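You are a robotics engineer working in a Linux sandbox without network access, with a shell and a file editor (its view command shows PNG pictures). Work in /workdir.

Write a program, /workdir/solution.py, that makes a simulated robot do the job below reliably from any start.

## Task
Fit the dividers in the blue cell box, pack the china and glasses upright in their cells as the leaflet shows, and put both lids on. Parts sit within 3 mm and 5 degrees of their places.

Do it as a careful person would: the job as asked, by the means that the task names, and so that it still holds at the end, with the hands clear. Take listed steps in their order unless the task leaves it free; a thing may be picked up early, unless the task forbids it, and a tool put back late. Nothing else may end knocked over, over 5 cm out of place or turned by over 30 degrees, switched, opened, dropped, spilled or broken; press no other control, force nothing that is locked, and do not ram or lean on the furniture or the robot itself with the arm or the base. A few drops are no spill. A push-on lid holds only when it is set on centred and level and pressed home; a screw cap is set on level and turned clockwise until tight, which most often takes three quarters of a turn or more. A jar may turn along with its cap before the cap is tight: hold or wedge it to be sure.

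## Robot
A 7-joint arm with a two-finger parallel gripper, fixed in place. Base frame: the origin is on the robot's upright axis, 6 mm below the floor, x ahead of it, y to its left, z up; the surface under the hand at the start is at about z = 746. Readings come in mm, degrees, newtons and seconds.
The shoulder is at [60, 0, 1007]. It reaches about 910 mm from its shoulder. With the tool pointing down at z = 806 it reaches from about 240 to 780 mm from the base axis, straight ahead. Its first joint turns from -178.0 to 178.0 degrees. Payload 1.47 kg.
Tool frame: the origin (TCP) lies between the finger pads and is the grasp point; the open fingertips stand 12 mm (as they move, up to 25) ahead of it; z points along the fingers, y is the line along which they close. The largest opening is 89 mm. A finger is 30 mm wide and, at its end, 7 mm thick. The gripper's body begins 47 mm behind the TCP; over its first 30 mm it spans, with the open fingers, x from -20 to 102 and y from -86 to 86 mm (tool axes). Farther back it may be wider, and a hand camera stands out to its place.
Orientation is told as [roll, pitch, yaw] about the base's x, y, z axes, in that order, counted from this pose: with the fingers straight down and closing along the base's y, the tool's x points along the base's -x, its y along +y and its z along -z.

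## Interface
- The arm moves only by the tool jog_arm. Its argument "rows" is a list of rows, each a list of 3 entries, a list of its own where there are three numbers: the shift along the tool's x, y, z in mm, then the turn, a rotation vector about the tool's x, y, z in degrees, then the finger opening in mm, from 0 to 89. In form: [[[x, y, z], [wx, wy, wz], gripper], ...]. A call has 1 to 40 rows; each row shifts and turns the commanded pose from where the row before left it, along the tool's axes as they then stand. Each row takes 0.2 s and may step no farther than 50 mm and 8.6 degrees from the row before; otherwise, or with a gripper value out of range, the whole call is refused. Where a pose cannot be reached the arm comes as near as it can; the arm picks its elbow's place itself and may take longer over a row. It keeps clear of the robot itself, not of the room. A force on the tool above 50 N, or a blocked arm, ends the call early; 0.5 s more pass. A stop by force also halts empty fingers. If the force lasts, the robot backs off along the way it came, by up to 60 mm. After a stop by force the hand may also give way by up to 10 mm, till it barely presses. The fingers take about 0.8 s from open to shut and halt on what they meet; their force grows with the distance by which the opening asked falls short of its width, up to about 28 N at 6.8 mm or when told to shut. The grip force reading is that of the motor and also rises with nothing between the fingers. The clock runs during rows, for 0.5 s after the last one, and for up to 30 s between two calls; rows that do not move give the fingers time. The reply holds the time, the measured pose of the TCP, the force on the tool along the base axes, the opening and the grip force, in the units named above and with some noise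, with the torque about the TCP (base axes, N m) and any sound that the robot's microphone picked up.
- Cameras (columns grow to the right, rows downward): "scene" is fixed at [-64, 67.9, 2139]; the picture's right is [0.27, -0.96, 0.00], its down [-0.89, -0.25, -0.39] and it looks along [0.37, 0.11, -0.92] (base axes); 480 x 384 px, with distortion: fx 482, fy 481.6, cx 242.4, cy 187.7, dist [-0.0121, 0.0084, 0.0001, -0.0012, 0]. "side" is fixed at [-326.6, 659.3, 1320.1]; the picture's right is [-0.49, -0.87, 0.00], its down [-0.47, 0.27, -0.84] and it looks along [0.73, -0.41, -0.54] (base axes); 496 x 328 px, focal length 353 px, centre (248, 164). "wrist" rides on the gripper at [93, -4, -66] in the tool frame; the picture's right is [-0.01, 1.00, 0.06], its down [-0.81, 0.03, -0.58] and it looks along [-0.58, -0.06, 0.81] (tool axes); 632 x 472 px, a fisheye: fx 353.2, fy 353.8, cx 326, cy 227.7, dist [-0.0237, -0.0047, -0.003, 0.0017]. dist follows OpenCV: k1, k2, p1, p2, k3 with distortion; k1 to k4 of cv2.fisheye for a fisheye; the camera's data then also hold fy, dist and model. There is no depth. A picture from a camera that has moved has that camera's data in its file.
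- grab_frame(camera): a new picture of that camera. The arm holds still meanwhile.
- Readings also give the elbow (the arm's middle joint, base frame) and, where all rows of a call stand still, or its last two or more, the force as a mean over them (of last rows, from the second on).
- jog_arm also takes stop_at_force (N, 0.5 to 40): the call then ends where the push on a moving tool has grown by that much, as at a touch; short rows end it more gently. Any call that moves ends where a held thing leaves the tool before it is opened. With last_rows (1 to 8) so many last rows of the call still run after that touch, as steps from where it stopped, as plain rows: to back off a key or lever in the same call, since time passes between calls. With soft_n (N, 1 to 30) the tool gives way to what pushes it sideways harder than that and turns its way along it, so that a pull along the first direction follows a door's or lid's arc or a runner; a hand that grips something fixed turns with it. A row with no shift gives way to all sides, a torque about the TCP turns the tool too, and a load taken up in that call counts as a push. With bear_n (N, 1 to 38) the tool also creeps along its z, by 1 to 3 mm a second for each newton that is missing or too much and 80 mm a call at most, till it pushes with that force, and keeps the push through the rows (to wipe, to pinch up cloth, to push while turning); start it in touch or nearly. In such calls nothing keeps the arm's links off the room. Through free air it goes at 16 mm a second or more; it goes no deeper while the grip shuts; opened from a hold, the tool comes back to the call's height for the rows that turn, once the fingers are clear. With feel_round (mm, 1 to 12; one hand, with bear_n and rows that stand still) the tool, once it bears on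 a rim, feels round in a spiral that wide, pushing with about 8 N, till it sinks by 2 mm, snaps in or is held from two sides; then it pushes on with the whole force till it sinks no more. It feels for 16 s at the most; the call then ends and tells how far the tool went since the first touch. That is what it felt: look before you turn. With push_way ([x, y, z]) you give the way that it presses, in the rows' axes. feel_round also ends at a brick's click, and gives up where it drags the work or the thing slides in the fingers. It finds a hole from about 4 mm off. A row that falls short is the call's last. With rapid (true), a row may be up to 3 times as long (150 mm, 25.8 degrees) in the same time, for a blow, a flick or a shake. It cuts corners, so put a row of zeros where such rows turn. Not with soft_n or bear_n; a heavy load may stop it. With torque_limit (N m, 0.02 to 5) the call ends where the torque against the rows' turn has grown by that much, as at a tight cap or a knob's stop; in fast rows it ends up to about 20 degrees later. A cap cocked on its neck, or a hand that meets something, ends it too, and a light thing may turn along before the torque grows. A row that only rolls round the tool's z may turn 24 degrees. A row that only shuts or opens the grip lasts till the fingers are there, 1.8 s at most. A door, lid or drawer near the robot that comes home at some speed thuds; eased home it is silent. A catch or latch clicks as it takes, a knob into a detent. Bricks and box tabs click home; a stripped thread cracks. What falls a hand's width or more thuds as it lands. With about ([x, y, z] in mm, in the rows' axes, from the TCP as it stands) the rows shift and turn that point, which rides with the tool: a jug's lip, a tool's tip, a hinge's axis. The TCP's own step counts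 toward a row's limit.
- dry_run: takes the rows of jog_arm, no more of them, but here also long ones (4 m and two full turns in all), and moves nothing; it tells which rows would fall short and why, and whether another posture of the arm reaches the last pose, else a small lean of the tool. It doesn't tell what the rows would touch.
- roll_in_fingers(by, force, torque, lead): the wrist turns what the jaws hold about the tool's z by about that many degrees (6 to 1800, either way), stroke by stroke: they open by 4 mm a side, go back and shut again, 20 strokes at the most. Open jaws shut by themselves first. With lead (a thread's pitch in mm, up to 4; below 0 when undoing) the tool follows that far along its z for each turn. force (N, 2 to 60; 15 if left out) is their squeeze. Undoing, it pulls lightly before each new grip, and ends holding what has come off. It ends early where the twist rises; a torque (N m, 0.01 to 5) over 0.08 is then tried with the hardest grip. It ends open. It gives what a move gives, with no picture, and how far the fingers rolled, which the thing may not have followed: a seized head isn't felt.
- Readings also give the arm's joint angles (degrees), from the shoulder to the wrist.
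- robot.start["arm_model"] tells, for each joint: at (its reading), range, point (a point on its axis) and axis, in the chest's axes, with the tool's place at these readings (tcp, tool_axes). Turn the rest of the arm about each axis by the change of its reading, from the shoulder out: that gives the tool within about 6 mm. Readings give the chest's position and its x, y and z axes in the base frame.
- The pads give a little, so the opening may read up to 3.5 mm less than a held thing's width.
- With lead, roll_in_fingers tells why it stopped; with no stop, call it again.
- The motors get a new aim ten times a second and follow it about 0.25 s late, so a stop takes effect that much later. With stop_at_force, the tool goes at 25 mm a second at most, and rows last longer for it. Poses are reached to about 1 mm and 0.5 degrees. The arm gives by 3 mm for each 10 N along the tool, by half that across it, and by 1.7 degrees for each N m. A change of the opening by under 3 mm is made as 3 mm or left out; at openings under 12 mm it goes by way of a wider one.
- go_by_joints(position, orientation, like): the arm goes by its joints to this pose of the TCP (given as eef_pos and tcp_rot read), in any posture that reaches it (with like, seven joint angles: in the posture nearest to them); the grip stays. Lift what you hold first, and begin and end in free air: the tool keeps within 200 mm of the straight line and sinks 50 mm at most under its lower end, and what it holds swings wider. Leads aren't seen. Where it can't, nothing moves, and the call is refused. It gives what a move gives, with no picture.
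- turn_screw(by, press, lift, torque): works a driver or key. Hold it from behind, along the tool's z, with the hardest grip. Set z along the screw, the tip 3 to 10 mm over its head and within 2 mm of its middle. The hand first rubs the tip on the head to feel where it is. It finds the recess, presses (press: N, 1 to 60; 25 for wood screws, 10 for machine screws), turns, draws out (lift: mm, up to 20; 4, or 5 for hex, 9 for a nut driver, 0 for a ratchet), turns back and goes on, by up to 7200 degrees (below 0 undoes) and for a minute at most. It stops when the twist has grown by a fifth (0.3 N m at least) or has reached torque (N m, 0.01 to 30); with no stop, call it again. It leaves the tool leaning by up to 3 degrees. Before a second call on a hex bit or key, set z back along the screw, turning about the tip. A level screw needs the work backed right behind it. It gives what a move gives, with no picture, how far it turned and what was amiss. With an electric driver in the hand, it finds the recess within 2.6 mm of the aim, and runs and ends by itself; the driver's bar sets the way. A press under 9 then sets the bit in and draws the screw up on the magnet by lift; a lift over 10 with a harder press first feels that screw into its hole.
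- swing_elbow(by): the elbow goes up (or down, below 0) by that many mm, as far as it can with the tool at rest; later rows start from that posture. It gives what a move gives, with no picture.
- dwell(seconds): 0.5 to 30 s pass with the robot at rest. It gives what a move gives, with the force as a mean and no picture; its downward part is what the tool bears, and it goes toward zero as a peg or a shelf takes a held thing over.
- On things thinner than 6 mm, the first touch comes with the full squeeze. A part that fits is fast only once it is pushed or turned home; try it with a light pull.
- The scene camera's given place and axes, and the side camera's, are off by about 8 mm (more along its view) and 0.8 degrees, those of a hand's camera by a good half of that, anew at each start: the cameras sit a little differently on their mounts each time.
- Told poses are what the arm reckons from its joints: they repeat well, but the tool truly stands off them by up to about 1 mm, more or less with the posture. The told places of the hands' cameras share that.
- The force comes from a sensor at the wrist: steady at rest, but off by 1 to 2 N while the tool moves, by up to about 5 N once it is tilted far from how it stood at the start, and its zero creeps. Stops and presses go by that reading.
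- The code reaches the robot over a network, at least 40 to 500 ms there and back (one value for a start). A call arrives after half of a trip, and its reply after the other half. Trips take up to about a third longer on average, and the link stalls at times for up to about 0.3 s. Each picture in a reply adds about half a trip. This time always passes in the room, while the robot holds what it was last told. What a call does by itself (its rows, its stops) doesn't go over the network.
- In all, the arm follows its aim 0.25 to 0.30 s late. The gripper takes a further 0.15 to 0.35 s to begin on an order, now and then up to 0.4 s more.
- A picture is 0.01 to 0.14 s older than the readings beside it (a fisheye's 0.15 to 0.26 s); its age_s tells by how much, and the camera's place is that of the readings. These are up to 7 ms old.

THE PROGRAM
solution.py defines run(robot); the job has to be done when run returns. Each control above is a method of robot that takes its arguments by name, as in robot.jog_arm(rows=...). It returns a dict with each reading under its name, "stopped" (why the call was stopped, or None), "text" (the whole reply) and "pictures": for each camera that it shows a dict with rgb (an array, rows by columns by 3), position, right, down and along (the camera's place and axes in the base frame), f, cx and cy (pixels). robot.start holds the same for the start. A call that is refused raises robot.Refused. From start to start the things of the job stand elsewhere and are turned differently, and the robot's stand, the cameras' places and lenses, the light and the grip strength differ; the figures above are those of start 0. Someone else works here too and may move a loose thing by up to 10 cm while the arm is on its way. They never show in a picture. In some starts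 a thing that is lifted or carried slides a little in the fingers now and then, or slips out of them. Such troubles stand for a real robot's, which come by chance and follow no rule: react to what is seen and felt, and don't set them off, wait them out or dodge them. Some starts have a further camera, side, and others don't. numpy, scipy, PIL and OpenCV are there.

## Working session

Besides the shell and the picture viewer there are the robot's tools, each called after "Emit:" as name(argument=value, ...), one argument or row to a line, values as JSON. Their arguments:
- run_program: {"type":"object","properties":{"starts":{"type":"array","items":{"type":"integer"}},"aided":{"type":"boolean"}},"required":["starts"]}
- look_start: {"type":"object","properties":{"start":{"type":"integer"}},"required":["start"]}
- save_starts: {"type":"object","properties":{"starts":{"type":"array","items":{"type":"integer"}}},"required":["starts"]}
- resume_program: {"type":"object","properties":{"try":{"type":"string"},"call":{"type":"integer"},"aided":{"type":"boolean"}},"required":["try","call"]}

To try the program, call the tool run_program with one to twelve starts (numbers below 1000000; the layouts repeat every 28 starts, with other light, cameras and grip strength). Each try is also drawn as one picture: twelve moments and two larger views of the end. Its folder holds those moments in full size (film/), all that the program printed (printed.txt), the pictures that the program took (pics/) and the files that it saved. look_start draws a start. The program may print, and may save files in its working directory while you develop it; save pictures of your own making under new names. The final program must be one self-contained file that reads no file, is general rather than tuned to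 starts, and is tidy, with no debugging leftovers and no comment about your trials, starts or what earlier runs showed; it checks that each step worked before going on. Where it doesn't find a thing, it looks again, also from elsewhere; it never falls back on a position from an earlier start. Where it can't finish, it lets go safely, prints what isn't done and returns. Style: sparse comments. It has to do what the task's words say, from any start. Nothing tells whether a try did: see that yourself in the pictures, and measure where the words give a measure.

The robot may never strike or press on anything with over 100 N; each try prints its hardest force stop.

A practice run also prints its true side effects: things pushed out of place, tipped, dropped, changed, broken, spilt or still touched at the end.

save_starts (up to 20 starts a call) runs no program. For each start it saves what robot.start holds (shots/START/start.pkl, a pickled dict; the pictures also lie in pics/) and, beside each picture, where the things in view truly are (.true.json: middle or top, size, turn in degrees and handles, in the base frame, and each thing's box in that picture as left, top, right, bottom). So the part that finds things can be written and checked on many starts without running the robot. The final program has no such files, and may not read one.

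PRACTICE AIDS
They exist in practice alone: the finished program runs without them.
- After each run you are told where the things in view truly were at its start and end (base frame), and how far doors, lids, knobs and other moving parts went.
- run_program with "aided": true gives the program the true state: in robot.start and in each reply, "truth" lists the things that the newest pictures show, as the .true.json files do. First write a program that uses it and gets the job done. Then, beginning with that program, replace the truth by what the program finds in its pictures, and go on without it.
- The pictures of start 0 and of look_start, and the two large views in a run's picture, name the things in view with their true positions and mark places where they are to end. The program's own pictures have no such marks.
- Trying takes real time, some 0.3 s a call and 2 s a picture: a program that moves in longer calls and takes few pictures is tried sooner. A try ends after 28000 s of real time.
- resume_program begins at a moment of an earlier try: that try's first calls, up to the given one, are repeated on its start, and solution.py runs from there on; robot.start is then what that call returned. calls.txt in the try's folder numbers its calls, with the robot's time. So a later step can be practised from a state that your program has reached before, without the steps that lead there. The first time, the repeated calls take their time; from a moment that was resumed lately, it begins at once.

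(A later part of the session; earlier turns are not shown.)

```bash
cd /workdir && ls && wc -l parts/*.py && cat parts/00_head.py parts/05_hand.py parts/10_view.py
```

```text
build.sh
dbg_run.py
dbg_snap.py
dbg_tail.py
dv.py
ed.py
extra.json
ld.py
lib.py
mk.sh
mont.py
mv.sh
parts
parts_old
pics
refine.py
runs
sh2.py
shots
show.py
solution.py
src
st.py
start0
t1.py
t10.py
t11.py
t12.py
t13.py
t14.py
t15.py
t16.py
t17.py
t18.py
t19.py
t2.py
t20.py
t21.py
t22.py
t23.py
t24.py
t25.py
t26.py
t27.py
t28.py
t29.py
t3.py
t30.py
t31.py
t32.py
t33.py
t34.py
t35.py
t36.py
t37.py
t38.py
t39.py
t4.py
t40.py
t41.py
t42.py
t43.py
t5.py
t6.py
t7.py
t8.py
t9.py
tr.py
v
zm.py
  106 parts/00_head.py
   68 parts/05_hand.py
  195 parts/10_view.py
  261 parts/20_shapes.py
  253 parts/30_find.py
  172 parts/50_arm.py
  290 parts/60_job.py
  329 parts/70_pack.py
 1674 total
"""Packs the china box: dividers, glasses, egg cups, cruets, pot lid, box lid."""
import copy
import functools
import itertools
from dataclasses import dataclass, replace

import cv2
import numpy as np
from scipy import ndimage
from scipy.spatial.transform import Rotation

UP = np.array([0.0, 0.0, 1.0])
HAND_DOWN = np.diag([-1.0, 1.0, -1.0])
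ROUGH_TABLE = 742.0


# ---------------------------------------------------------------- geometry

def turn(vector):
    return Rotation.from_rotvec(np.array(vector, float), degrees=True).as_matrix()


def turn_of(matrix):
    return Rotation.from_matrix(matrix).as_rotvec(degrees=True)


def yawed(angle):
    c, s = np.cos(np.radians(angle)), np.sin(np.radians(angle))
    return np.array([[c, -s, 0.0], [s, c, 0.0], [0.0, 0.0, 1.0]])


def heading(angle):
    return yawed(angle)[:, 0]


def bearing(vector):
    return float(np.degrees(np.arctan2(vector[1], vector[0])))


def wrap(angle, period=360.0):
    return (angle + period / 2) % period - period / 2


def norm(vectors):
    return np.linalg.norm(vectors, axis=-1)


def unit(vectors):
    return vectors / (norm(vectors)[..., None] + 1e-12)


def at_height(point, z):
    return np.array([point[0], point[1], z], float)


def apart(a, b):
    return float(np.hypot(a[0] - b[0], a[1] - b[1]))


def hand_axes(yaw, pitch=0.0):
    """The camera looks along yaw; a positive pitch swings the fingers toward its side."""
    return yawed(yaw) @ turn([0, pitch, 0]) @ HAND_DOWN


def hand_yaw(pose):
    return bearing(pose.R[:, 1]) - 90


@dataclass
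class Pose:
    p: np.ndarray
    R: np.ndarray

    def __call__(self, points):
        return np.asarray(points, float) @ self.R.T + self.p

    def __matmul__(self, other):
        return Pose(self(other.p), self.R @ other.R)

    def local(self, points):
        return (np.asarray(points, float) - self.p) @ self.R

    def inverse(self):
        return Pose(-self.p @ self.R, self.R.T)

    def shifted(self, by):
        return Pose(self.p + by, self.R)

    def turned(self, angle):
        return Pose(self.p, self.R @ yawed(angle))

    def nudged(self, step):
        return self @ Pose(np.asarray(step[:3], float), turn(step[3:6]))

    def nudged_about(self, frame, step):
        return frame.nudged(step) @ frame.inverse() @ self

    @property
    def yaw(self):
        return bearing(self.R[:, 0])

    @property
    def tilt(self):
        return float(np.degrees(np.arccos(np.clip(self.R[2, 2], -1, 1))))


# ---------------------------------------------------------------- the hand

GAPE, NARROWEST = 13.0, 12.5


@dataclass
class Grip:
    """A grip that is not square serves only to move a thing to where it can be taken squarely."""
    cost: float
    hand: Pose
    width: float
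    square: bool = True

    @property
    def opening(self):
        return self.width + GAPE if self.width > 10 else NARROWEST


def block_points(low, high, step):
    axes = [np.linspace(a, b, int(np.ceil((b - a) / step)) + 1) for a, b in zip(low, high)]
    return np.stack(np.meshgrid(*axes), -1).reshape(-1, 3)


def tip_reach(gap):
    return float(np.sqrt(55.0 ** 2 - (gap / 2 - 9) ** 2) - 29.8)


def finger_blocks(gap):
    """The fingers as boxes in the tool frame: plate, rib and linkage on either side."""
    tip, inner = tip_reach(gap), gap / 2
    blocks = []
    for half_width, near, far, back, front in ((15, inner, inner + 7.2, tip - 40, tip),
                                               (7, inner, inner + 13.2, tip - 40, tip - 7),
                                               (19, inner, inner + 20, tip - 54, tip - 40),
                                               (19, inner, inner * 0.7 + 55, -90, tip - 54)):
        blocks.append((np.array([-half_width, near, back]), np.array([half_width, far, front])))
        blocks.append((np.array([-half_width, -far, back]), np.array([half_width, -near, front])))
    return blocks


def hand_blocks(gap):
    return finger_blocks(gap) + [(np.array([-25, -50, -77]), np.array([108, 50, -45])),
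                                 (np.array([-50, -55, -220]), np.array([120, 55, -77]))]


def distance_to(blocks, points):
    low, high = np.array(blocks).transpose(1, 0, 2)[:, :, None]
    return float(np.min(norm(points - np.clip(points, low, high)), initial=99.0))


def lowest(hand, gap):
    return min(hand(np.where(hand.R[2] > 0, low, high))[2] for low, high in hand_blocks(gap))


def kept_over(hand, gap, z):
    return hand.shifted(UP * max(0.0, z - lowest(hand, gap)))


def backed(hand):
    """The hand's pose drawn a little upward along its pads."""
    return hand.shifted(25 * unit(UP - hand.R[2, 1] * hand.R[:, 1]))


def pinch(point, R, depth, width):
    """The hand's pose with that point between the pads, depth behind their tips."""
    return Pose(point + R[:, 2] * (depth - tip_reach(width)), R)


# ---------------------------------------------------------------- pictures

class View:
    """A picture with its camera. mount is the shared correction of the told camera pose."""

    def __init__(self, picture, mount=None, hand=None, gap=89.0):
        self.rgb = np.ascontiguousarray(picture["rgb"]).astype(np.float32)
        axes = np.array([picture[k] for k in ("right", "down", "along")], float).T
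        self.told = Pose(np.array(picture["position"], float), turn(turn_of(axes)))
        self.focal = np.array([picture["f"], picture.get("fy", picture["f"])], float)
        self.centre = np.array([picture["cx"], picture["cy"]], float)
        self.fisheye = picture.get("model") == "fisheye"
        self.dist = np.array(picture.get("dist", np.zeros(5)), float)
        self.hand, self.gap = hand, gap
        self.remount(np.zeros(6) if mount is None else mount)
        red, green, blue = np.moveaxis(cv2.GaussianBlur(self.rgb, (0, 0), 0.7), -1, 0)
        self.tones = np.dstack([(red + green + blue) / 3, 1.5 * (red - green),
                                1.2 * ((red + green) / 2 - blue)])
        self.clear = np.zeros(self.rgb.shape[:2], np.float32)
        if hand is not None:
            self.mask_gripper()

    def remount(self, mount):
        self.pose = self.told.nudged(mount)

    def mask_gripper(self):
        self.clear[2:-2, 2:-2] = 1
        black = (cv2.blur(self.rgb.max(axis=2), (3, 3)) < 9).astype(np.uint8)
        _, labels = cv2.connectedComponents(black)
        corners = [k for k in labels[[0, 0, -1, -1], [0, -1, 0, -1]] if k]
        self.clear[cv2.dilate(np.isin(labels, corners).astype(np.uint8), np.ones((13, 13))) > 0] = 0
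        for low, high in finger_blocks(self.gap) + [(np.array([-40, -60, -90]), np.array([30, 60, -45]))]:
            self.hide(self.hand(block_points(low - 1.5, high + 1.5, 12)))

    def hide(self, points):
        hull = cv2.convexHull(self.project(points).round().astype(np.int32))
        cv2.fillConvexPoly(self.clear, hull, 0.0)

    def without(self, clouds):
        view = copy.copy(self)
        view.clear = self.clear.copy()
        for cloud in clouds:
            view.hide(cloud)
        return view

    def project(self, points):
        x, y, z = np.moveaxis(self.pose.local(points), -1, 0)
        k = self.dist
        if self.fisheye:
            r = np.hypot(x, y) + 1e-9
            t = np.arctan2(r, z)
            t2 = t * t
            gain = t * (1 + t2 * (k[0] + t2 * (k[1] + t2 * (k[2] + t2 * k[3])))) / r
        else:
            z = np.maximum(z, 1.0)
            r2 = np.minimum((x * x + y * y) / (z * z), 2.0)
            gain = (1 + r2 * (k[0] + r2 * k[1])) / z
        return np.stack([x * gain, y * gain], -1) * self.focal + self.centre

    def sees(self, points):
        return sample(self.clear, self.project(points)) > 0.99


def sample(image, pixels):
    flat = np.asarray(pixels, np.float32).reshape(-1, 2)
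    padded = np.concatenate([flat, np.zeros((1024 - len(flat) % 1024, 2), np.float32)])
    values = cv2.remap(image, padded.reshape(-1, 1024, 2), None, cv2.INTER_LINEAR)
    return values.reshape(len(padded), -1)[:len(flat)].reshape(np.shape(pixels)[:-1] + image.shape[2:])


# ---------------------------------------------------------------- fitting outlines

STEP, FALLING, RISING, DARK_LINE = range(4)
WIDE = (11, 8, 6, 4, 3, 2)
AROUND = [(0, 0, 0), (3, 0, 0), (-3, 0, 0), (0, 3, 0), (0, -3, 0)]


@dataclass
class Edges:
    """Points on an outline, with the way along it, the way across it and the look expected."""
    points: np.ndarray
    along: np.ndarray
    across: np.ndarray
    look: np.ndarray

    def __getitem__(self, keep):
        return Edges(self.points[keep], self.along[keep], self.across[keep], self.look[keep])

    def __len__(self):
        return len(self.points)


def join(edges):
    return Edges(*[np.concatenate([getattr(e, name) for e in edges])
                   for name in ("points", "along", "across", "look")])


def line(a, b, across, look=STEP, step=4.0):
    a, b = np.array(a, float), np.array(b, float)
    n = max(2, int(norm(b - a) / step) + 1)
    return Edges(np.linspace(a, b, n), np.tile(unit(b - a), (n, 1)),
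                 np.tile(np.array(across, float), (n, 1)), np.full(n, look))


def circle(radius, z):
    angles = np.linspace(0, 2 * np.pi, int(radius * 3) + 8, endpoint=False)
    out = np.c_[np.cos(angles), np.sin(angles), 0 * angles]
    return Edges(out * radius + UP * z, np.cross(UP, out), out, np.full(len(out), STEP))


def trace(view, edges, pose, scale, reach):
    """Looks across each model point for its edge: pixels, normals, strengths, and which are in view."""
    points = pose(edges.points * scale)
    pixels = view.project(points)
    along = unit(view.project(points + edges.along @ pose.R.T) - pixels)
    normals = along[:, ::-1] * [1, -1]
    side = np.sum((view.project(points + edges.across @ pose.R.T) - pixels) * normals, -1)
    normals *= np.where(side < 0, -1, 1)[:, None]
    offsets = np.arange(-reach - 4, reach + 4.1, 0.5)
    grid = pixels[:, None] + offsets[:, None] * normals[:, None]
    profile = sum(sample(view.tones, grid + k * along[:, None]) for k in (-1.5, 0, 1.5)) / 3
    slope = profile[:, 10:-6] - profile[:, 6:-10]
    grey = profile[..., 0]
    valley = np.minimum(grey[:, 16:], grey[:, :-16]) - (grey[:, 6:-10] + grey[:, 8:-8] + grey[:, 10:-6]) / 3
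    size = norm(slope)
    response = np.choose(edges.look[:, None], [size, size * (slope[..., 0] < 0), size * (slope[..., 0] > 0),
                                               np.maximum(valley, 0)])
    clear = sample(view.clear, grid[:, 8:-8]) > 0.99
    response = response * clear / (grey.mean(1, keepdims=True) + 25)
    offsets = offsets[8:-8]
    peaks = np.zeros_like(response)
    inner = response[:, 1:-1]
    peaks[:, 1:-1] = inner * ((inner >= response[:, 2:]) & (inner >= response[:, :-2])
                              & clear[:, 2:] & clear[:, :-2])
    best = np.argmax(np.sqrt(peaks) * np.exp(-0.5 * (offsets / reach) ** 2), 1).clip(1, len(offsets) - 2)
    rows = np.arange(len(best))
    before, top, after = (response[rows, best + k] for k in (-1, 0, 1))
    shift = offsets[best] + np.clip(0.25 * (after - before) / (2 * top - before - after + 1e-9), -0.25, 0.25)
    strength = np.clip((peaks[rows, best] - 0.015) / 0.06, 0, 1)
    visible = clear[:, len(offsets) // 2]
    return pixels + shift[:, None] * normals, normals, strength * visible, visible


@dataclass
class Fit:
    pose: Pose
    scale: float
    mount: np.ndarray
    quality: float
    seen: float


def best_of(fits):
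    return max(fits, key=lambda found: found.quality)


def fit(views, shape, pose, scale, give, reaches=(8, 5, 3, 2, 2), stretch=0.0, mount=None, about=None):
    """Moves a shape onto its edges in the views.

    give holds how far each of the pose's six parts may go, in its own axes or in the frame about. With
    stretch the scale is fitted too, and with mount the camera's seat. quality is the share of the outline found.
    """
    sigma = np.r_[give, stretch, np.zeros(6) if mount is None else [5, 5, 8, 0.5, 0.5, 0.5]]
    free = np.flatnonzero(sigma)
    state = np.r_[np.zeros(7), np.zeros(6) if mount is None else mount]

    def placed(state):
        if mount is not None:
            for view in views:
                view.remount(state[7:])
        return pose.nudged_about(about, state) if about else pose.nudged(state), scale + state[6]

    def misses(state):
        at, size = placed(state)
        return np.concatenate([np.sum((view.project(at(edges.points * size)) - pixels) * normals, -1)
                               for view, edges, (pixels, normals, _, _) in zip(views, outlines, traces)])

    for reach in reaches:
        at, size = placed(state)
        outlines = [shape.edges(at.local(view.pose.p) / size) for view in views]
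        traces = [trace(view, edges, at, size, reach) for view, edges in zip(views, outlines)]
        strength = np.concatenate([t[2] for t in traces])
        miss = misses(state)
        slopes = np.array([(misses(state + 1e-3 * sigma * np.eye(13)[k]) - miss) * 1e3 for k in free]).T
        step = np.zeros(len(free))
        for width in np.array([0.6, 0.45, 0.35, 0.3, 0.25]) * reach:
            weighted = slopes.T * (strength / (1 + ((miss + slopes @ step) / width) ** 2) ** 2)
            step = -np.linalg.solve(weighted @ slopes + 2 * np.eye(len(free)),
                                    weighted @ miss + 2 * state[free] / sigma[free])
        state[free] += step * sigma[free]
    visible = np.concatenate([t[3] for t in traces])
    found = np.sum(strength * np.exp(-0.5 * misses(state) ** 2))
    return Fit(*placed(state), state[7:], float(found / max(visible.sum(), 20)), float(visible.mean()))
```

```bash
cd /workdir && cat parts/20_shapes.py parts/30_find.py
```

```text
# ---------------------------------------------------------------- the kit, in mm at scale 1

PITCH, COLUMNS = 54.0, (-1.5, -0.5, 0.5, 1.5)
RACK_FLOOR = 6.0
SIDES = (-1, 1)


def rim_sides(half, z, margin):
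    """The four sides of a level rectangle: ends and outward way of each."""
    for axis in (0, 1):
        for sign in SIDES:
            out, along = sign * np.eye(3)[axis], np.eye(3)[1 - axis] * (half[1 - axis] - margin)
            middle = out * half[axis] + UP * z
            yield middle - along, middle + along, out


class Box:
    """x runs along the labelled front, y to the back."""
    name = "box"
    outer, inner, half = (113.45, 86.45), (105.85, 78.9), (116.7, 89.7)
    height, shoulder, floor = 46.5, 26.0, 5.0

    def __init__(self, open_grooves=True):
        self.open_grooves = open_grooves

    def edges(self, eye):
        parts = []
        for a, b, out in rim_sides(self.outer, self.height, 4):
            lean = (eye - a) @ out / (eye[2] - a[2])
            if lean < -0.22:
                parts.append(line(a, b, out))
            elif lean < -0.02:
                parts.append(line(a, b, out, FALLING))
            elif lean > 0.15:
                parts.append(line(at_height(a, self.shoulder), at_height(b, self.shoulder), out, FALLING))
        for a, b, out in rim_sides(self.inner, self.height - 1, 4):
            lean = (eye - a) @ out / (eye[2] - a[2])
            if lean < 0.4:
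                parts.append(line(a, b, out, RISING))
            if lean < -0.25 and self.open_grooves:
                along = unit(b - a)
                for place in (-0.5, 0.5) if out[0] else (-1, 0, 1):
                    top = (a + b) / 2 + along * place * PITCH
                    parts.append(line(top - 8 * UP, top - 34 * UP, along, DARK_LINE))
        return join(parts)

    def hull(self):
        rims = (self.inner, self.height), (self.outer, self.height), (self.half, self.shoulder), (self.half, 0)
        return np.concatenate([line(a, b, out, step=6).points for half, z in rims for a, b, out in rim_sides(half, z, 0)])


class Lid:
    """x runs along the handle."""
    name = "box lid"
    half, height = (117.0, 90.1), 60.0
    width, turns, play = 15.2, (0,), (4, 3, 4, 5, 5, 3)
    bar, bar_bottom, bar_top = (48.0, 7.6), 78.1, 86.7
    foot = (63.5, 11.6)

    def edges(self, eye):
        parts = []
        for a, b, out in rim_sides(self.half, self.height, 4):
            z = 0 if (eye - a) @ out > 0 else self.height
            parts.append(line(at_height(a, z), at_height(b, z), out))
        for a, b, out in rim_sides(self.bar, self.bar_top, 8):
            if out[1]:
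                z = self.bar_bottom + 1 if (eye - a) @ out > 0 else self.bar_top - 1
                parts.append(line(at_height(a, z), at_height(b, z), out, FALLING))
        for a, b, out in rim_sides(self.foot, self.height + 0.7, 2):
            if out[0] and (a - eye) @ out < 0.4 * (eye[2] - a[2]):
                parts.append(line(a, b, out, FALLING, 1.5))
                for sign in SIDES:
                    corner = (a + b) / 2 + [0, sign * self.foot[1], 0]
                    parts.append(line(corner - 2 * out, corner - 12 * out, [0, sign, 0], FALLING, 2))
        return join(parts)

    def hull(self):
        rims = [(self.half, z) for z in (0, 30, self.height)] + [(self.bar, self.bar_top), ((80, 50), self.height)]
        return np.concatenate([line(a, b, out, step=6).points for half, z in rims for a, b, out in rim_sides(half, z, 0)])

    def grips(self, pose, scale, azimuth):
        middle = pose(UP * (self.bar_bottom + self.bar_top) / 2 * scale)
        for flip, pitch, roll in itertools.product((0, 180), range(0, 41, 8), range(-48, 49, 6)):
            hand = pinch(middle, hand_axes(pose.yaw + flip, pitch) @ turn([roll, 0, 0]), 13, self.width * scale)
            hand = kept_over(hand, self.width * scale + GAPE, pose.p[2] + self.height * scale + 4)
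            yield Grip(pitch + 6 * abs(roll), hand, self.width * scale, roll == 0)


class Divider:
    """x runs along it; notches are the slots that open upward."""
    height, taper = 42.0, (3.5, 10.0)
    width, turns, play = 4.0, (0, 180), (0, 1, 0, 0, 0, 0)

    def __init__(self, name, length, holds, notches=()):
        self.name, self.end, self.holds, self.notches = name, length / 2, holds, notches
        self.half = (self.end, self.width / 2)

    def top(self, eye):
        end = self.end - self.taper[0]
        stops = sorted([-end, end] + [x + 4 * sign for x in self.notches for sign in SIDES])
        return join([line([a + 2, y, self.height], [b - 2, y, self.height], [0, y, 0],
                          FALLING if y * eye[1] > 0.2 * eye[2] else STEP)
                     for a, b in zip(stops[::2], stops[1::2]) for y in (-2, 2)])

    def ends(self, eye):
        """The edges that tell its place lengthwise."""
        (dx, dz), near = self.taper, 2 * np.sign(eye[1]) * np.eye(3)[1]
        across = np.array([0, 0.8, 0])
        parts = []
        for sign in SIDES:
            corners = np.array([[0, 0, self.height], [self.end - dx, 0, self.height], [self.end, 0, self.height - dz],
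                                [self.end, 0, dz], [self.end - dx, 0, 0]]) * [sign, 1, 1]
            outs = sign * unit(np.cross(np.diff(corners, axis=0), [0, 1, 0]))
            shown = np.sum((eye - corners[1:]) * outs, 1) > 0
            for k in (1, 2, 3):
                if shown[k - 1] and not shown[k]:
                    parts.append(line(corners[k] - across, corners[k] + across, outs[k - 1] + outs[k], step=0.7))
                if abs(eye[1]) > 0.2 * eye[2]:
                    parts.append(line(corners[k] + near, corners[k + 1] + near, outs[k], step=3)[1:-1])
            for x in self.notches:
                mouth = np.array([x + 4 * sign, 0, self.height])
                parts.append(line(mouth - across, mouth + across, [-sign, 0, 0], FALLING))
        return join(parts)

    def edges(self, eye):
        return join([self.top(eye), self.ends(eye)])

    def hull(self):
        return block_points((-self.end, -2, 0), (self.end, 2, self.height), 9)

    def grips(self, pose, scale, azimuth):
        for flip, x, pitch in itertools.product((0, 180), self.holds, range(0, 33, 8)):
            point = pose(np.array([x, 0, self.height]) * scale)
            hand = pinch(point, pose.R @ hand_axes(flip, pitch), 18, self.width)
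            yield Grip(pitch + abs(x) / 2, hand, self.width * scale)


@dataclass(eq=False)
class Turned:
    """A piece turned about z.

    profile and circles hold (radius, height) pairs: its outline, and the circles by which it is spotted.
    red and yellow bound its tint at the height belly. The fingertips go down to the height hold.
    """
    name: str
    profile: list
    circles: list
    belly: float
    red: tuple
    yellow: tuple
    hold: float
    mouth: float = 0.0
    rings: tuple = ()
    play: tuple = (3, 0, 4, 2, 5, 0)
    turns = range(0, 360, 15)

    def __post_init__(self):
        self.profile = np.array(self.profile, float)
        self.height, self.half = self.profile[-1, 1], (self.profile[:, 0].max(),) * 2
        self.width = 2 * self.radius(np.linspace(self.hold + 2, self.height, 20)).max()

    def radius(self, z):
        return np.interp(z, self.profile[:, 1], self.profile[:, 0], left=-1, right=-1)

    def _pierces(self, points, eye, distances):
        path = points[:, None] + unit(eye - points)[:, None] * distances[:, None]
        return (norm(path[..., :2]) < self.radius(path[..., 2]) - 0.1).any(1)

    def edges(self, eye):
        parts = [circle(r, z) for r, z in self.profile[:-1]]
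        distance, facing = np.hypot(eye[0], eye[1]) + 1e-6, bearing(eye)
        for (r0, z0), (r1, z1) in zip(self.profile, self.profile[1:]):
            cosine = (r0 + (r1 - r0) / (z1 - z0) * (eye[2] - z0)) / distance
            if abs(cosine) < 1 and z1 - z0 > 2.5:
                for sign in SIDES:
                    out = heading(facing + sign * np.degrees(np.arccos(cosine)))
                    parts.append(line(out * r0 + UP * z0, out * r1 + UP * z1, out, step=2.5)[1:])
        steps = np.r_[0.7, 1.5, 3, 5, np.arange(8, 80, 4)]
        outline = join(parts)
        outline = outline[~self._pierces(outline.points, eye, np.r_[steps, -steps])]
        rings = [circle(self.radius(z), z) for z in (*self.rings, self.height)]
        if self.mouth and eye[2] > self.height:
            rings.append(circle(self.mouth, self.height))
            rings[-1].look[:] = RISING
        rings = join(rings)
        return join([outline, rings[~self._pierces(rings.points, eye, steps)]])

    def hull(self):
        return np.concatenate([circle(self.radius(z), z).points[::2]
                               for z in np.linspace(0, self.height, int(self.height / 6) + 2)])

    def lying(self, slope=0.0):
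        """Its pose on its side, with the top toward x and the middle over the origin."""
        R = turn([0, 90 + slope, 0])
        return Pose(np.array([-self.height / 2, 0, -(hull_of(self) @ R[2]).min()]), R)

    def grips(self, pose, scale, azimuth):
        return self._upright_grips(pose, scale, azimuth) if pose.tilt < 45 else self._lying_grips(pose, scale)

    def _upright_grips(self, pose, scale, azimuth):
        depth, width = (self.height - self.hold) * scale, self.width * scale
        for twist, pitch in itertools.product(range(45, 316, 15), range(0, 57, 8)):
            if pitch == 0 or abs(twist - 180) <= 45:
                hand = pinch(pose(UP * self.height * scale), hand_axes(azimuth + twist, pitch), depth, width)
                hand = kept_over(hand, width, pose.p[2] + 11.5 * scale)
                yield Grip(pitch + abs(twist - 180) / 40, hand, width, pitch < 20)

    def _lying_grips(self, pose, scale):
        """The more the fingers lean toward the foot, the better it can be stood up."""
        table = pose(hull_of(self) * scale)[:, 2].min()
        heights = (self.height - 14, self.belly, self.height - 6)
        for z, side, pitch in itertools.product(heights, SIDES, range(-16, 57, 8)):
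            point, width = pose(UP * z * scale), 2 * scale * self.radius(np.linspace(z - 15, z + 15, 31)).max()
            hand = pinch(point, hand_axes(bearing(side * pose.R[:, 2]), side * pitch), 14, width)
            hand = kept_over(hand, width, table + 3)
            x, _, depth = hand.local(point) - UP * tip_reach(width)
            if abs(x) < 9 and depth < -4:
                yield Grip(3 * abs(pitch - 48) + abs(z - heights[0]), hand, width, False)


@functools.lru_cache(maxsize=None)
def hull_of(shape):
    return shape.hull()


LID = Lid()
LONG = Divider("long divider", 219.4, holds=(0, -27, 27, -54, 54), notches=(-PITCH, 0, PITCH))
SHORT = Divider("short divider", 165.6, holds=(0, -52, 52))
GLASS = Turned("glass", [(19.2, 0), (19.2, 1.1), (6, 4), (3.6, 7), (3.6, 31), (7, 35), (13.9, 41.5), (17, 53.9),
                         (18.2, 74.2)],
               circles=[(19.3, 4), (17, 74)], belly=55, red=(0.35, 3), yellow=(-1.2, 0.45), hold=56, mouth=16.3)
EGG_CUP = Turned("egg cup", [(19.5, 0), (19.4, 0.8), (9, 5), (7.5, 8), (7.5, 17), (11, 22), (17.7, 29.6),
                             (19.7, 40.2), (20.5, 60.1)],
                 circles=[(19.3, 4), (19, 59)], belly=42, red=(-0.13, 0.07), yellow=(-0.18, 0.04), hold=46.5,
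                 mouth=17.8, rings=(50.6, 56.7))
SALT = Turned("salt shaker", [(19.9, 0), (20.3, 1), (19.5, 25.5), (17.8, 37), (15.2, 48.7), (15.4, 62.2), (7.6, 68.6)],
              circles=[(20, 4), (19, 24), (14.8, 59)], belly=18, red=(-0.5, 0.15), yellow=(-1.2, -0.12), hold=49,
              rings=(48.7, 62.2))
PEPPER = replace(SALT, name="pepper shaker", red=(-0.06, 0.24), yellow=(-0.03, 0.4))
VASE = Turned("vase", [(14.2, 0), (19.6, 12.6), (19.1, 30.1), (9.8, 50.5), (9.6, 67.8), (12.4, 74.7)],
              circles=[(19.3, 24), (10.5, 74)], belly=25, red=(-3, -0.17), yellow=(-0.1, 0.6), hold=57, mouth=9.8)
POT = Turned("pot", [(17, 0), (19.8, 3.6), (20.2, 56)],
             circles=[(20, 4), (18.5, 59)], belly=30, red=(0, 0.55), yellow=(0.35, 3), hold=45.5, mouth=17.1)
POT_LID = Turned("pot lid", [(13.5, 0), (16, 5.7), (20.1, 5.8), (20.2, 7.9), (4.5, 11.5), (4.5, 13.5), (7.4, 19.5),
                             (6.8, 22.3)],
                 circles=[(20.3, 4), (7, 24)], belly=7, red=(-0.12, 0.45), yellow=(0.08, 3), hold=13.5,
                 play=(3, 0, 3, 0, 0, 0))
POT_LID_SEAT = 49.5


class Crown:
    """The circle that bounds a piece's lit top when it is seen from over its cell."""

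    def __init__(self, shape):
        upper = shape.profile[shape.profile[:, 1] > shape.height - 16]
        self.rim = circle(*upper[np.argmax(upper[:, 0])])

    def edges(self, eye):
        return self.rim


# ---------------------------------------------------------------- finding things

class Plan:
    """A level grid onto which pictures are laid."""

    def __init__(self, centre, half, cell, yaw=0.0):
        self.cell, self.frame = cell, Pose(np.array(centre, float), yawed(yaw))
        self.half = np.ceil(np.broadcast_to(half, 2) / cell)
        x, y = np.meshgrid(*[np.arange(-n, n + 1) * cell for n in self.half])
        self.points = self.frame(np.dstack([x, y, 0 * x]))

    def cells(self, points):
        return self.frame.local(points)[..., :2] / self.cell + self.half

    def place(self, cells):
        flat = (np.asarray(cells, float) - self.half) * self.cell
        return self.frame(np.concatenate([flat, 0 * flat[..., :1]], -1))

    def pose(self, cell, yaw):
        return Pose(self.points[cell], self.frame.R @ yawed(yaw))

    def inside(self, points, margin=0.0):
        """The cells that lie at least margin within the points' hull; a margin below 0 widens it."""
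        mask = np.zeros(self.points.shape[:2], np.uint8)
        if len(points):
            cv2.fillConvexPoly(mask, cv2.convexHull(self.cells(points).round().astype(np.int32)), 1)
        depth = cv2.distanceTransform(mask, cv2.DIST_L2, 5) - cv2.distanceTransform(1 - mask, cv2.DIST_L2, 5)
        return depth > margin / self.cell

    def lay(self, view, image, lift=0.0):
        pixels = view.project(self.points + UP * lift)
        return sample(image, pixels), cv2.erode((sample(view.clear, pixels) > 0.99).astype(np.uint8), None) > 0


def edge_field(tones, blur, level):
    """Edges as complex numbers: size up to 1, angle twice that of the edge's normal."""
    tones = cv2.GaussianBlur(tones, (0, 0), blur)
    light = cv2.GaussianBlur(tones[..., 0], (0, 0), 3) + 25
    slope = cv2.Sobel(tones, cv2.CV_32F, 1, 0) + 1j * cv2.Sobel(tones, cv2.CV_32F, 0, 1)
    field = np.sum(slope ** 2, -1) / (8 * light) ** 2
    return field / (np.abs(field) + level ** 2)


def peaks(score, spacing, count):
    rows, columns = np.nonzero((score == ndimage.maximum_filter(score, spacing)) & (score > 0))
    order = np.argsort(-score[rows, columns])[:count]
    return list(zip(rows[order], columns[order]))


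def warmth(rgb):
    return np.log((rgb[..., 0] + 10) / (rgb[..., 2] + 10))


def otsu(values):
    level, _ = cv2.threshold(np.clip(values * 128 + 64, 0, 255).astype(np.uint8), 0, 1, cv2.THRESH_OTSU)
    return (level - 64) / 128


def mosaic(plan, views):
    """Each place as the steepest views of it show it."""
    total, weights = 0.0, 1e-9
    for view in views:
        colour, clear = plan.lay(view, view.rgb)
        weight = clear * unit(view.pose.p - plan.points)[..., 2] ** 12
        total, weights = total + colour * weight[..., None], weights + weight
    return (total / weights[..., None]).astype(np.float32), weights > 1e-3


def table_span(view, shoulder):
    """The first and last bearing from the shoulder at which the scene camera shows the wooden top."""
    azimuths = np.arange(-160, 161, 2.0)
    points = [[at_height(shoulder + r * heading(a), ROUGH_TABLE) for a in azimuths] for r in range(400, 900, 20)]
    warm = warmth(cv2.GaussianBlur(view.rgb, (0, 0), 1))
    wooden = azimuths[np.sum(sample(warm, view.project(points)) > otsu(warm), 0) >= 3]
    return wooden.min(), wooden.max()


def largest_outline(mask, opening):
    mask = cv2.morphologyEx(mask.astype(np.uint8), cv2.MORPH_OPEN, np.ones((opening, opening)))
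    outlines, _ = cv2.findContours(mask, cv2.RETR_EXTERNAL, cv2.CHAIN_APPROX_SIMPLE)
    return max(outlines, key=cv2.contourArea, default=None)


def table_and_leaflet(plan, views, known, shoulder):
    """The corners of the table top, and points on the leaflet, which leans back from its foot."""
    picture, seen = mosaic(plan, [view.without(known) for view in views])
    warm = warmth(cv2.blur(picture, (3, 3)))
    wood = seen & (warm > otsu(warm[seen]))
    corners = cv2.boxPoints(cv2.minAreaRect(largest_outline(wood, 7)))
    sheet = largest_outline(plan.inside(plan.place(corners), 30) & seen & ~wood, 11)
    if sheet is None:
        return plan.place(corners), np.zeros((0, 3))
    outline = plan.place(cv2.approxPolyDP(cv2.convexHull(sheet), 3, True)[:, 0])
    back = heading(bearing(outline.mean(0) - shoulder))
    sides = [(a, b) for a, b in zip(outline, np.roll(outline, 1, 0)) if ((a + b) / 2 - outline.mean(0)) @ back < 0]
    a, b = max(sides, key=lambda side: abs(np.cross(side[1] - side[0], back)[2]))
    slope = np.cross(UP, unit(b - a))
    slope = UP + 0.55 * slope * np.sign(slope @ back)
    foot = line(a - 15 * unit(b - a), b + 15 * unit(b - a), UP, step=12).points
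    return plan.place(corners), np.concatenate([foot + slope * z for z in range(0, 280, 12)])


def edges_at(plan, views, lift):
    """The edges on which the views agree when they are laid out at that height."""
    total, weights = 0.0, 0.05
    for view in views:
        tones, clear = plan.lay(view, view.tones, lift)
        weight = ndimage.binary_erosion(clear, iterations=2) * unit(view.pose.p - plan.points)[..., 2] ** 4
        total, weights = total + edge_field(tones, 0.6, 0.012 * plan.cell) * weight, weights + weight
    return total / weights


def rectangles(plan, views, half, lift, allowed):
    """Likely poses of a level rectangle that stands lift over the plan, best first."""
    field = ndimage.gaussian_filter(edges_at(plan, views, lift), 1.2)
    best, chosen = np.zeros(field.shape), np.zeros(field.shape)
    n = int(1.15 * np.hypot(*half) / plan.cell) + 1
    for yaw in range(0, 180, 4):
        across = (field * np.exp(-2j * np.radians(yaw))).real.astype(np.float32)
        for scale in (0.96, 1.04, 1.12):
            score = []
            for a, b, out in rim_sides(half, 0, 6):
                kernel = np.zeros((2 * n + 1, 2 * n + 1), np.float32)
                ends = (np.array([a, b]) @ yawed(yaw).T * scale / plan.cell + n)[:, :2].round().astype(int)
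                cv2.line(kernel, *ends.tolist(), 1.0)
                score.append(cv2.filter2D(across, -1, kernel / kernel.sum()) * (1 if out[0] else -1))
            score = np.mean(score, 0) + np.min(score, 0)
            chosen[score > best] = yaw
            best = np.maximum(best, score)
    return [plan.pose(at, chosen[at]) for at in peaks(best * allowed, 9, 4)]


def roundness(field, radius):
    n = int(radius) + 3
    offset = np.arange(-n, n + 1) + 1j * np.arange(-n, n + 1)[:, None]
    band = np.exp(-0.5 * ((np.abs(offset) - radius) / 0.8) ** 2)
    kernel = band / band.sum() * np.exp(2j * np.angle(offset))
    return cv2.filter2D(field.real, -1, kernel.real) + cv2.filter2D(field.imag, -1, kernel.imag)


def tint_at(views, points):
    """Red against green and green against blue, as logarithms, or None where no view shows the points' colour."""
    colours = np.concatenate([sample(view.rgb, view.project(points[view.sees(points)])) for view in views])
    colours = colours[colours.max(1, initial=0) < 248]
    return np.median(-np.diff(np.log(colours + 12)), 0) if len(colours) > 5 else None


def likeness(shape, views, pose, scale, white):
    """How well the colour at that pose suits the shape, from 0.65 to 1."""
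    slanted = [view for view in views if unit(pose.local(view.pose.p))[2] < 0.96]
    ring = np.array([heading(angle) * 12 + UP * shape.belly for angle in range(0, 360, 15)])
    tint = tint_at(slanted or views, pose(ring * scale))
    if tint is None:
        return 0.8
    excess = tint - white - np.clip(tint - white, *zip(shape.red, shape.yellow))
    return 0.65 + 0.35 * float(np.exp(-(norm(excess) / 0.1) ** 2))


def nearest(views, point, count):
    return sorted(views, key=lambda view: (not view.sees(point), apart(view.pose.p, point)))[:count]


def standing_pieces(plan, views, shapes, scale, white, allowed):
    """Guesses (score, shape, pose) at upright pieces of the shapes listed, a shape once for each piece."""
    fields = {z: edges_at(plan, views, z * scale) for z in {z for shape in shapes for _, z in shape.circles}}
    for shape in set(shapes):
        score = np.mean([roundness(fields[z], r * scale / plan.cell) for r, z in shape.circles], 0)
        places = []
        for at in peaks(score * allowed, 9, 40):
            pose = plan.pose(at, 0)
            near = nearest(views, pose(UP * shape.belly), 4)
            places.append((score[at] * likeness(shape, near, pose, scale, white) ** 2, pose, near))
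        for _, pose, near in sorted(places, key=lambda place: -place[0])[:shapes.count(shape) + 4]:
            found = fit(near, shape, pose, scale, [5, 5, 0, 0, 0, 0], (5, 3, 2))
            yield found.quality * likeness(shape, near, found.pose, scale, white), shape, found.pose


def lying_pieces(plan, views, shapes, scale, white, allowed):
    """The same for pieces on their sides."""
    field = ndimage.gaussian_filter(edges_at(plan, views, 19 * scale), 0.8)
    n = int(50 / plan.cell)
    for shape in set(shapes) - {POT_LID}:
        outline = shape.edges(shape.lying().local(UP * 1000))
        best, chosen = np.zeros(field.shape), np.zeros(field.shape)
        for yaw in range(0, 360, 8):
            points = (shape.lying()(outline.points) @ yawed(yaw).T * scale / plan.cell + n).round().astype(int)
            along = outline.along @ (yawed(yaw) @ shape.lying().R).T
            kernel = np.zeros((2 * n + 1, 2 * n + 1), complex)
            np.add.at(kernel, (points[:, 1], points[:, 0]), -(along[:, 0] + 1j * along[:, 1]) ** 2)
            score = cv2.filter2D(field.real, -1, kernel.real) + cv2.filter2D(field.imag, -1, kernel.imag)
            chosen[score > best] = yaw
            best = np.maximum(best, score)
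        for at, flip, slope in itertools.product(peaks(best * allowed, 7, 4), (0, 180), (0, 7)):
            frame, rest = plan.pose(at, chosen[at] + flip), shape.lying(slope)
            near = nearest(views, frame.p, 3)
            found = fit(near, shape, frame @ Pose(rest.p * scale, rest.R), scale, [6, 4, 1, 0, 3, 8], about=frame)
            yield found.quality * likeness(shape, near, found.pose, scale, white), shape, found.pose


def strips(plan, views, lift, length, allowed, count):
    """Poses of thin, straight, level strips that stand lift over the plan, best first."""
    field = edges_at(plan, views, lift)
    size = field.shape[::-1]
    best, chosen = np.zeros(field.shape), np.zeros(field.shape)
    for yaw in np.arange(0, 180, 1.5):
        level = cv2.getRotationMatrix2D(tuple(plan.half), yaw, 1)
        rows = cv2.warpAffine(-(field * np.exp(-2j * np.radians(yaw))).real, level, size)
        score = cv2.warpAffine(cv2.blur(rows, (int(length / plan.cell), 5)), level, size, flags=cv2.WARP_INVERSE_MAP)
        chosen[score > best] = yaw
        best = np.maximum(best, score)
    poses = []
    for at in peaks(best * allowed, 7, 300):
        if len(poses) < count and not any(in_line(pose, plan.points[at], 6) for pose in poses):
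            poses.append(plan.pose(at, chosen[at]))
    return poses


def in_line(pose, point, margin):
    x, y, _ = np.abs(pose.local(point))
    return x < 130 and y < margin


def slide_to_ends(views, shape, pose, scale, span):
    """Shifts a divider lengthwise to where its ends show best; gives that pose and how well they show."""
    shifts = np.arange(-span, span + 0.1, 0.75)[:, None] * pose.R[:, 0]
    total, count = 0.0, 8
    for view in views:
        edges = shape.ends(pose.local(view.pose.p) / scale)
        points = pose(edges.points * scale) + shifts[:, None]
        pixels = view.project(points)
        along = unit(view.project(points + edges.along @ pose.R.T) - pixels)
        change = [norm(sample(view.tones, pixels + way) - sample(view.tones, pixels - way))
                  for way in (along[..., ::-1] * [1, -1], along)]
        step = (change[0] - change[1]) / (sample(view.tones, pixels)[..., 0] + 25)
        clear = sample(view.clear, pixels) > 0.99
        total, count = total + np.sum(clear * np.tanh(np.maximum(step, 0) / 0.12), 1), count + clear.sum(1)
    best = np.argmax(total / count)
    return pose.shifted(shifts[best]), float((total / count)[best])


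def standing_dividers(plan, views, scale, allowed):
    """Guesses (score, shape, pose) at upright dividers, in the rack or on the table."""
    for foot in (0, RACK_FLOOR * scale):
        for pose in strips(plan, views, foot + Divider.height * scale, 150 * scale, allowed, 14):
            pose = best_of(fit(views, SHORT, pose.nudged([0, y, foot, 0, 0, 0]), scale, [0, 2, 0.5, 0, 0, 1], (3, 2, 2))
                           for y in (-3, 0, 3)).pose
            for shape, weight in ((LONG, 1.15), (SHORT, 1.0)):
                slid, ends = slide_to_ends(views, shape, pose, scale, 45)
                found = fit(views, shape, slid, scale, [2, 2, 1, 0, 0, 1], (2, 2))
                if sample(np.float32(allowed), plan.cells(found.pose(hull_of(shape) * scale))).mean() > 0.85:
                    yield weight * (found.quality * ends) ** 0.8, shape, found.pose
```

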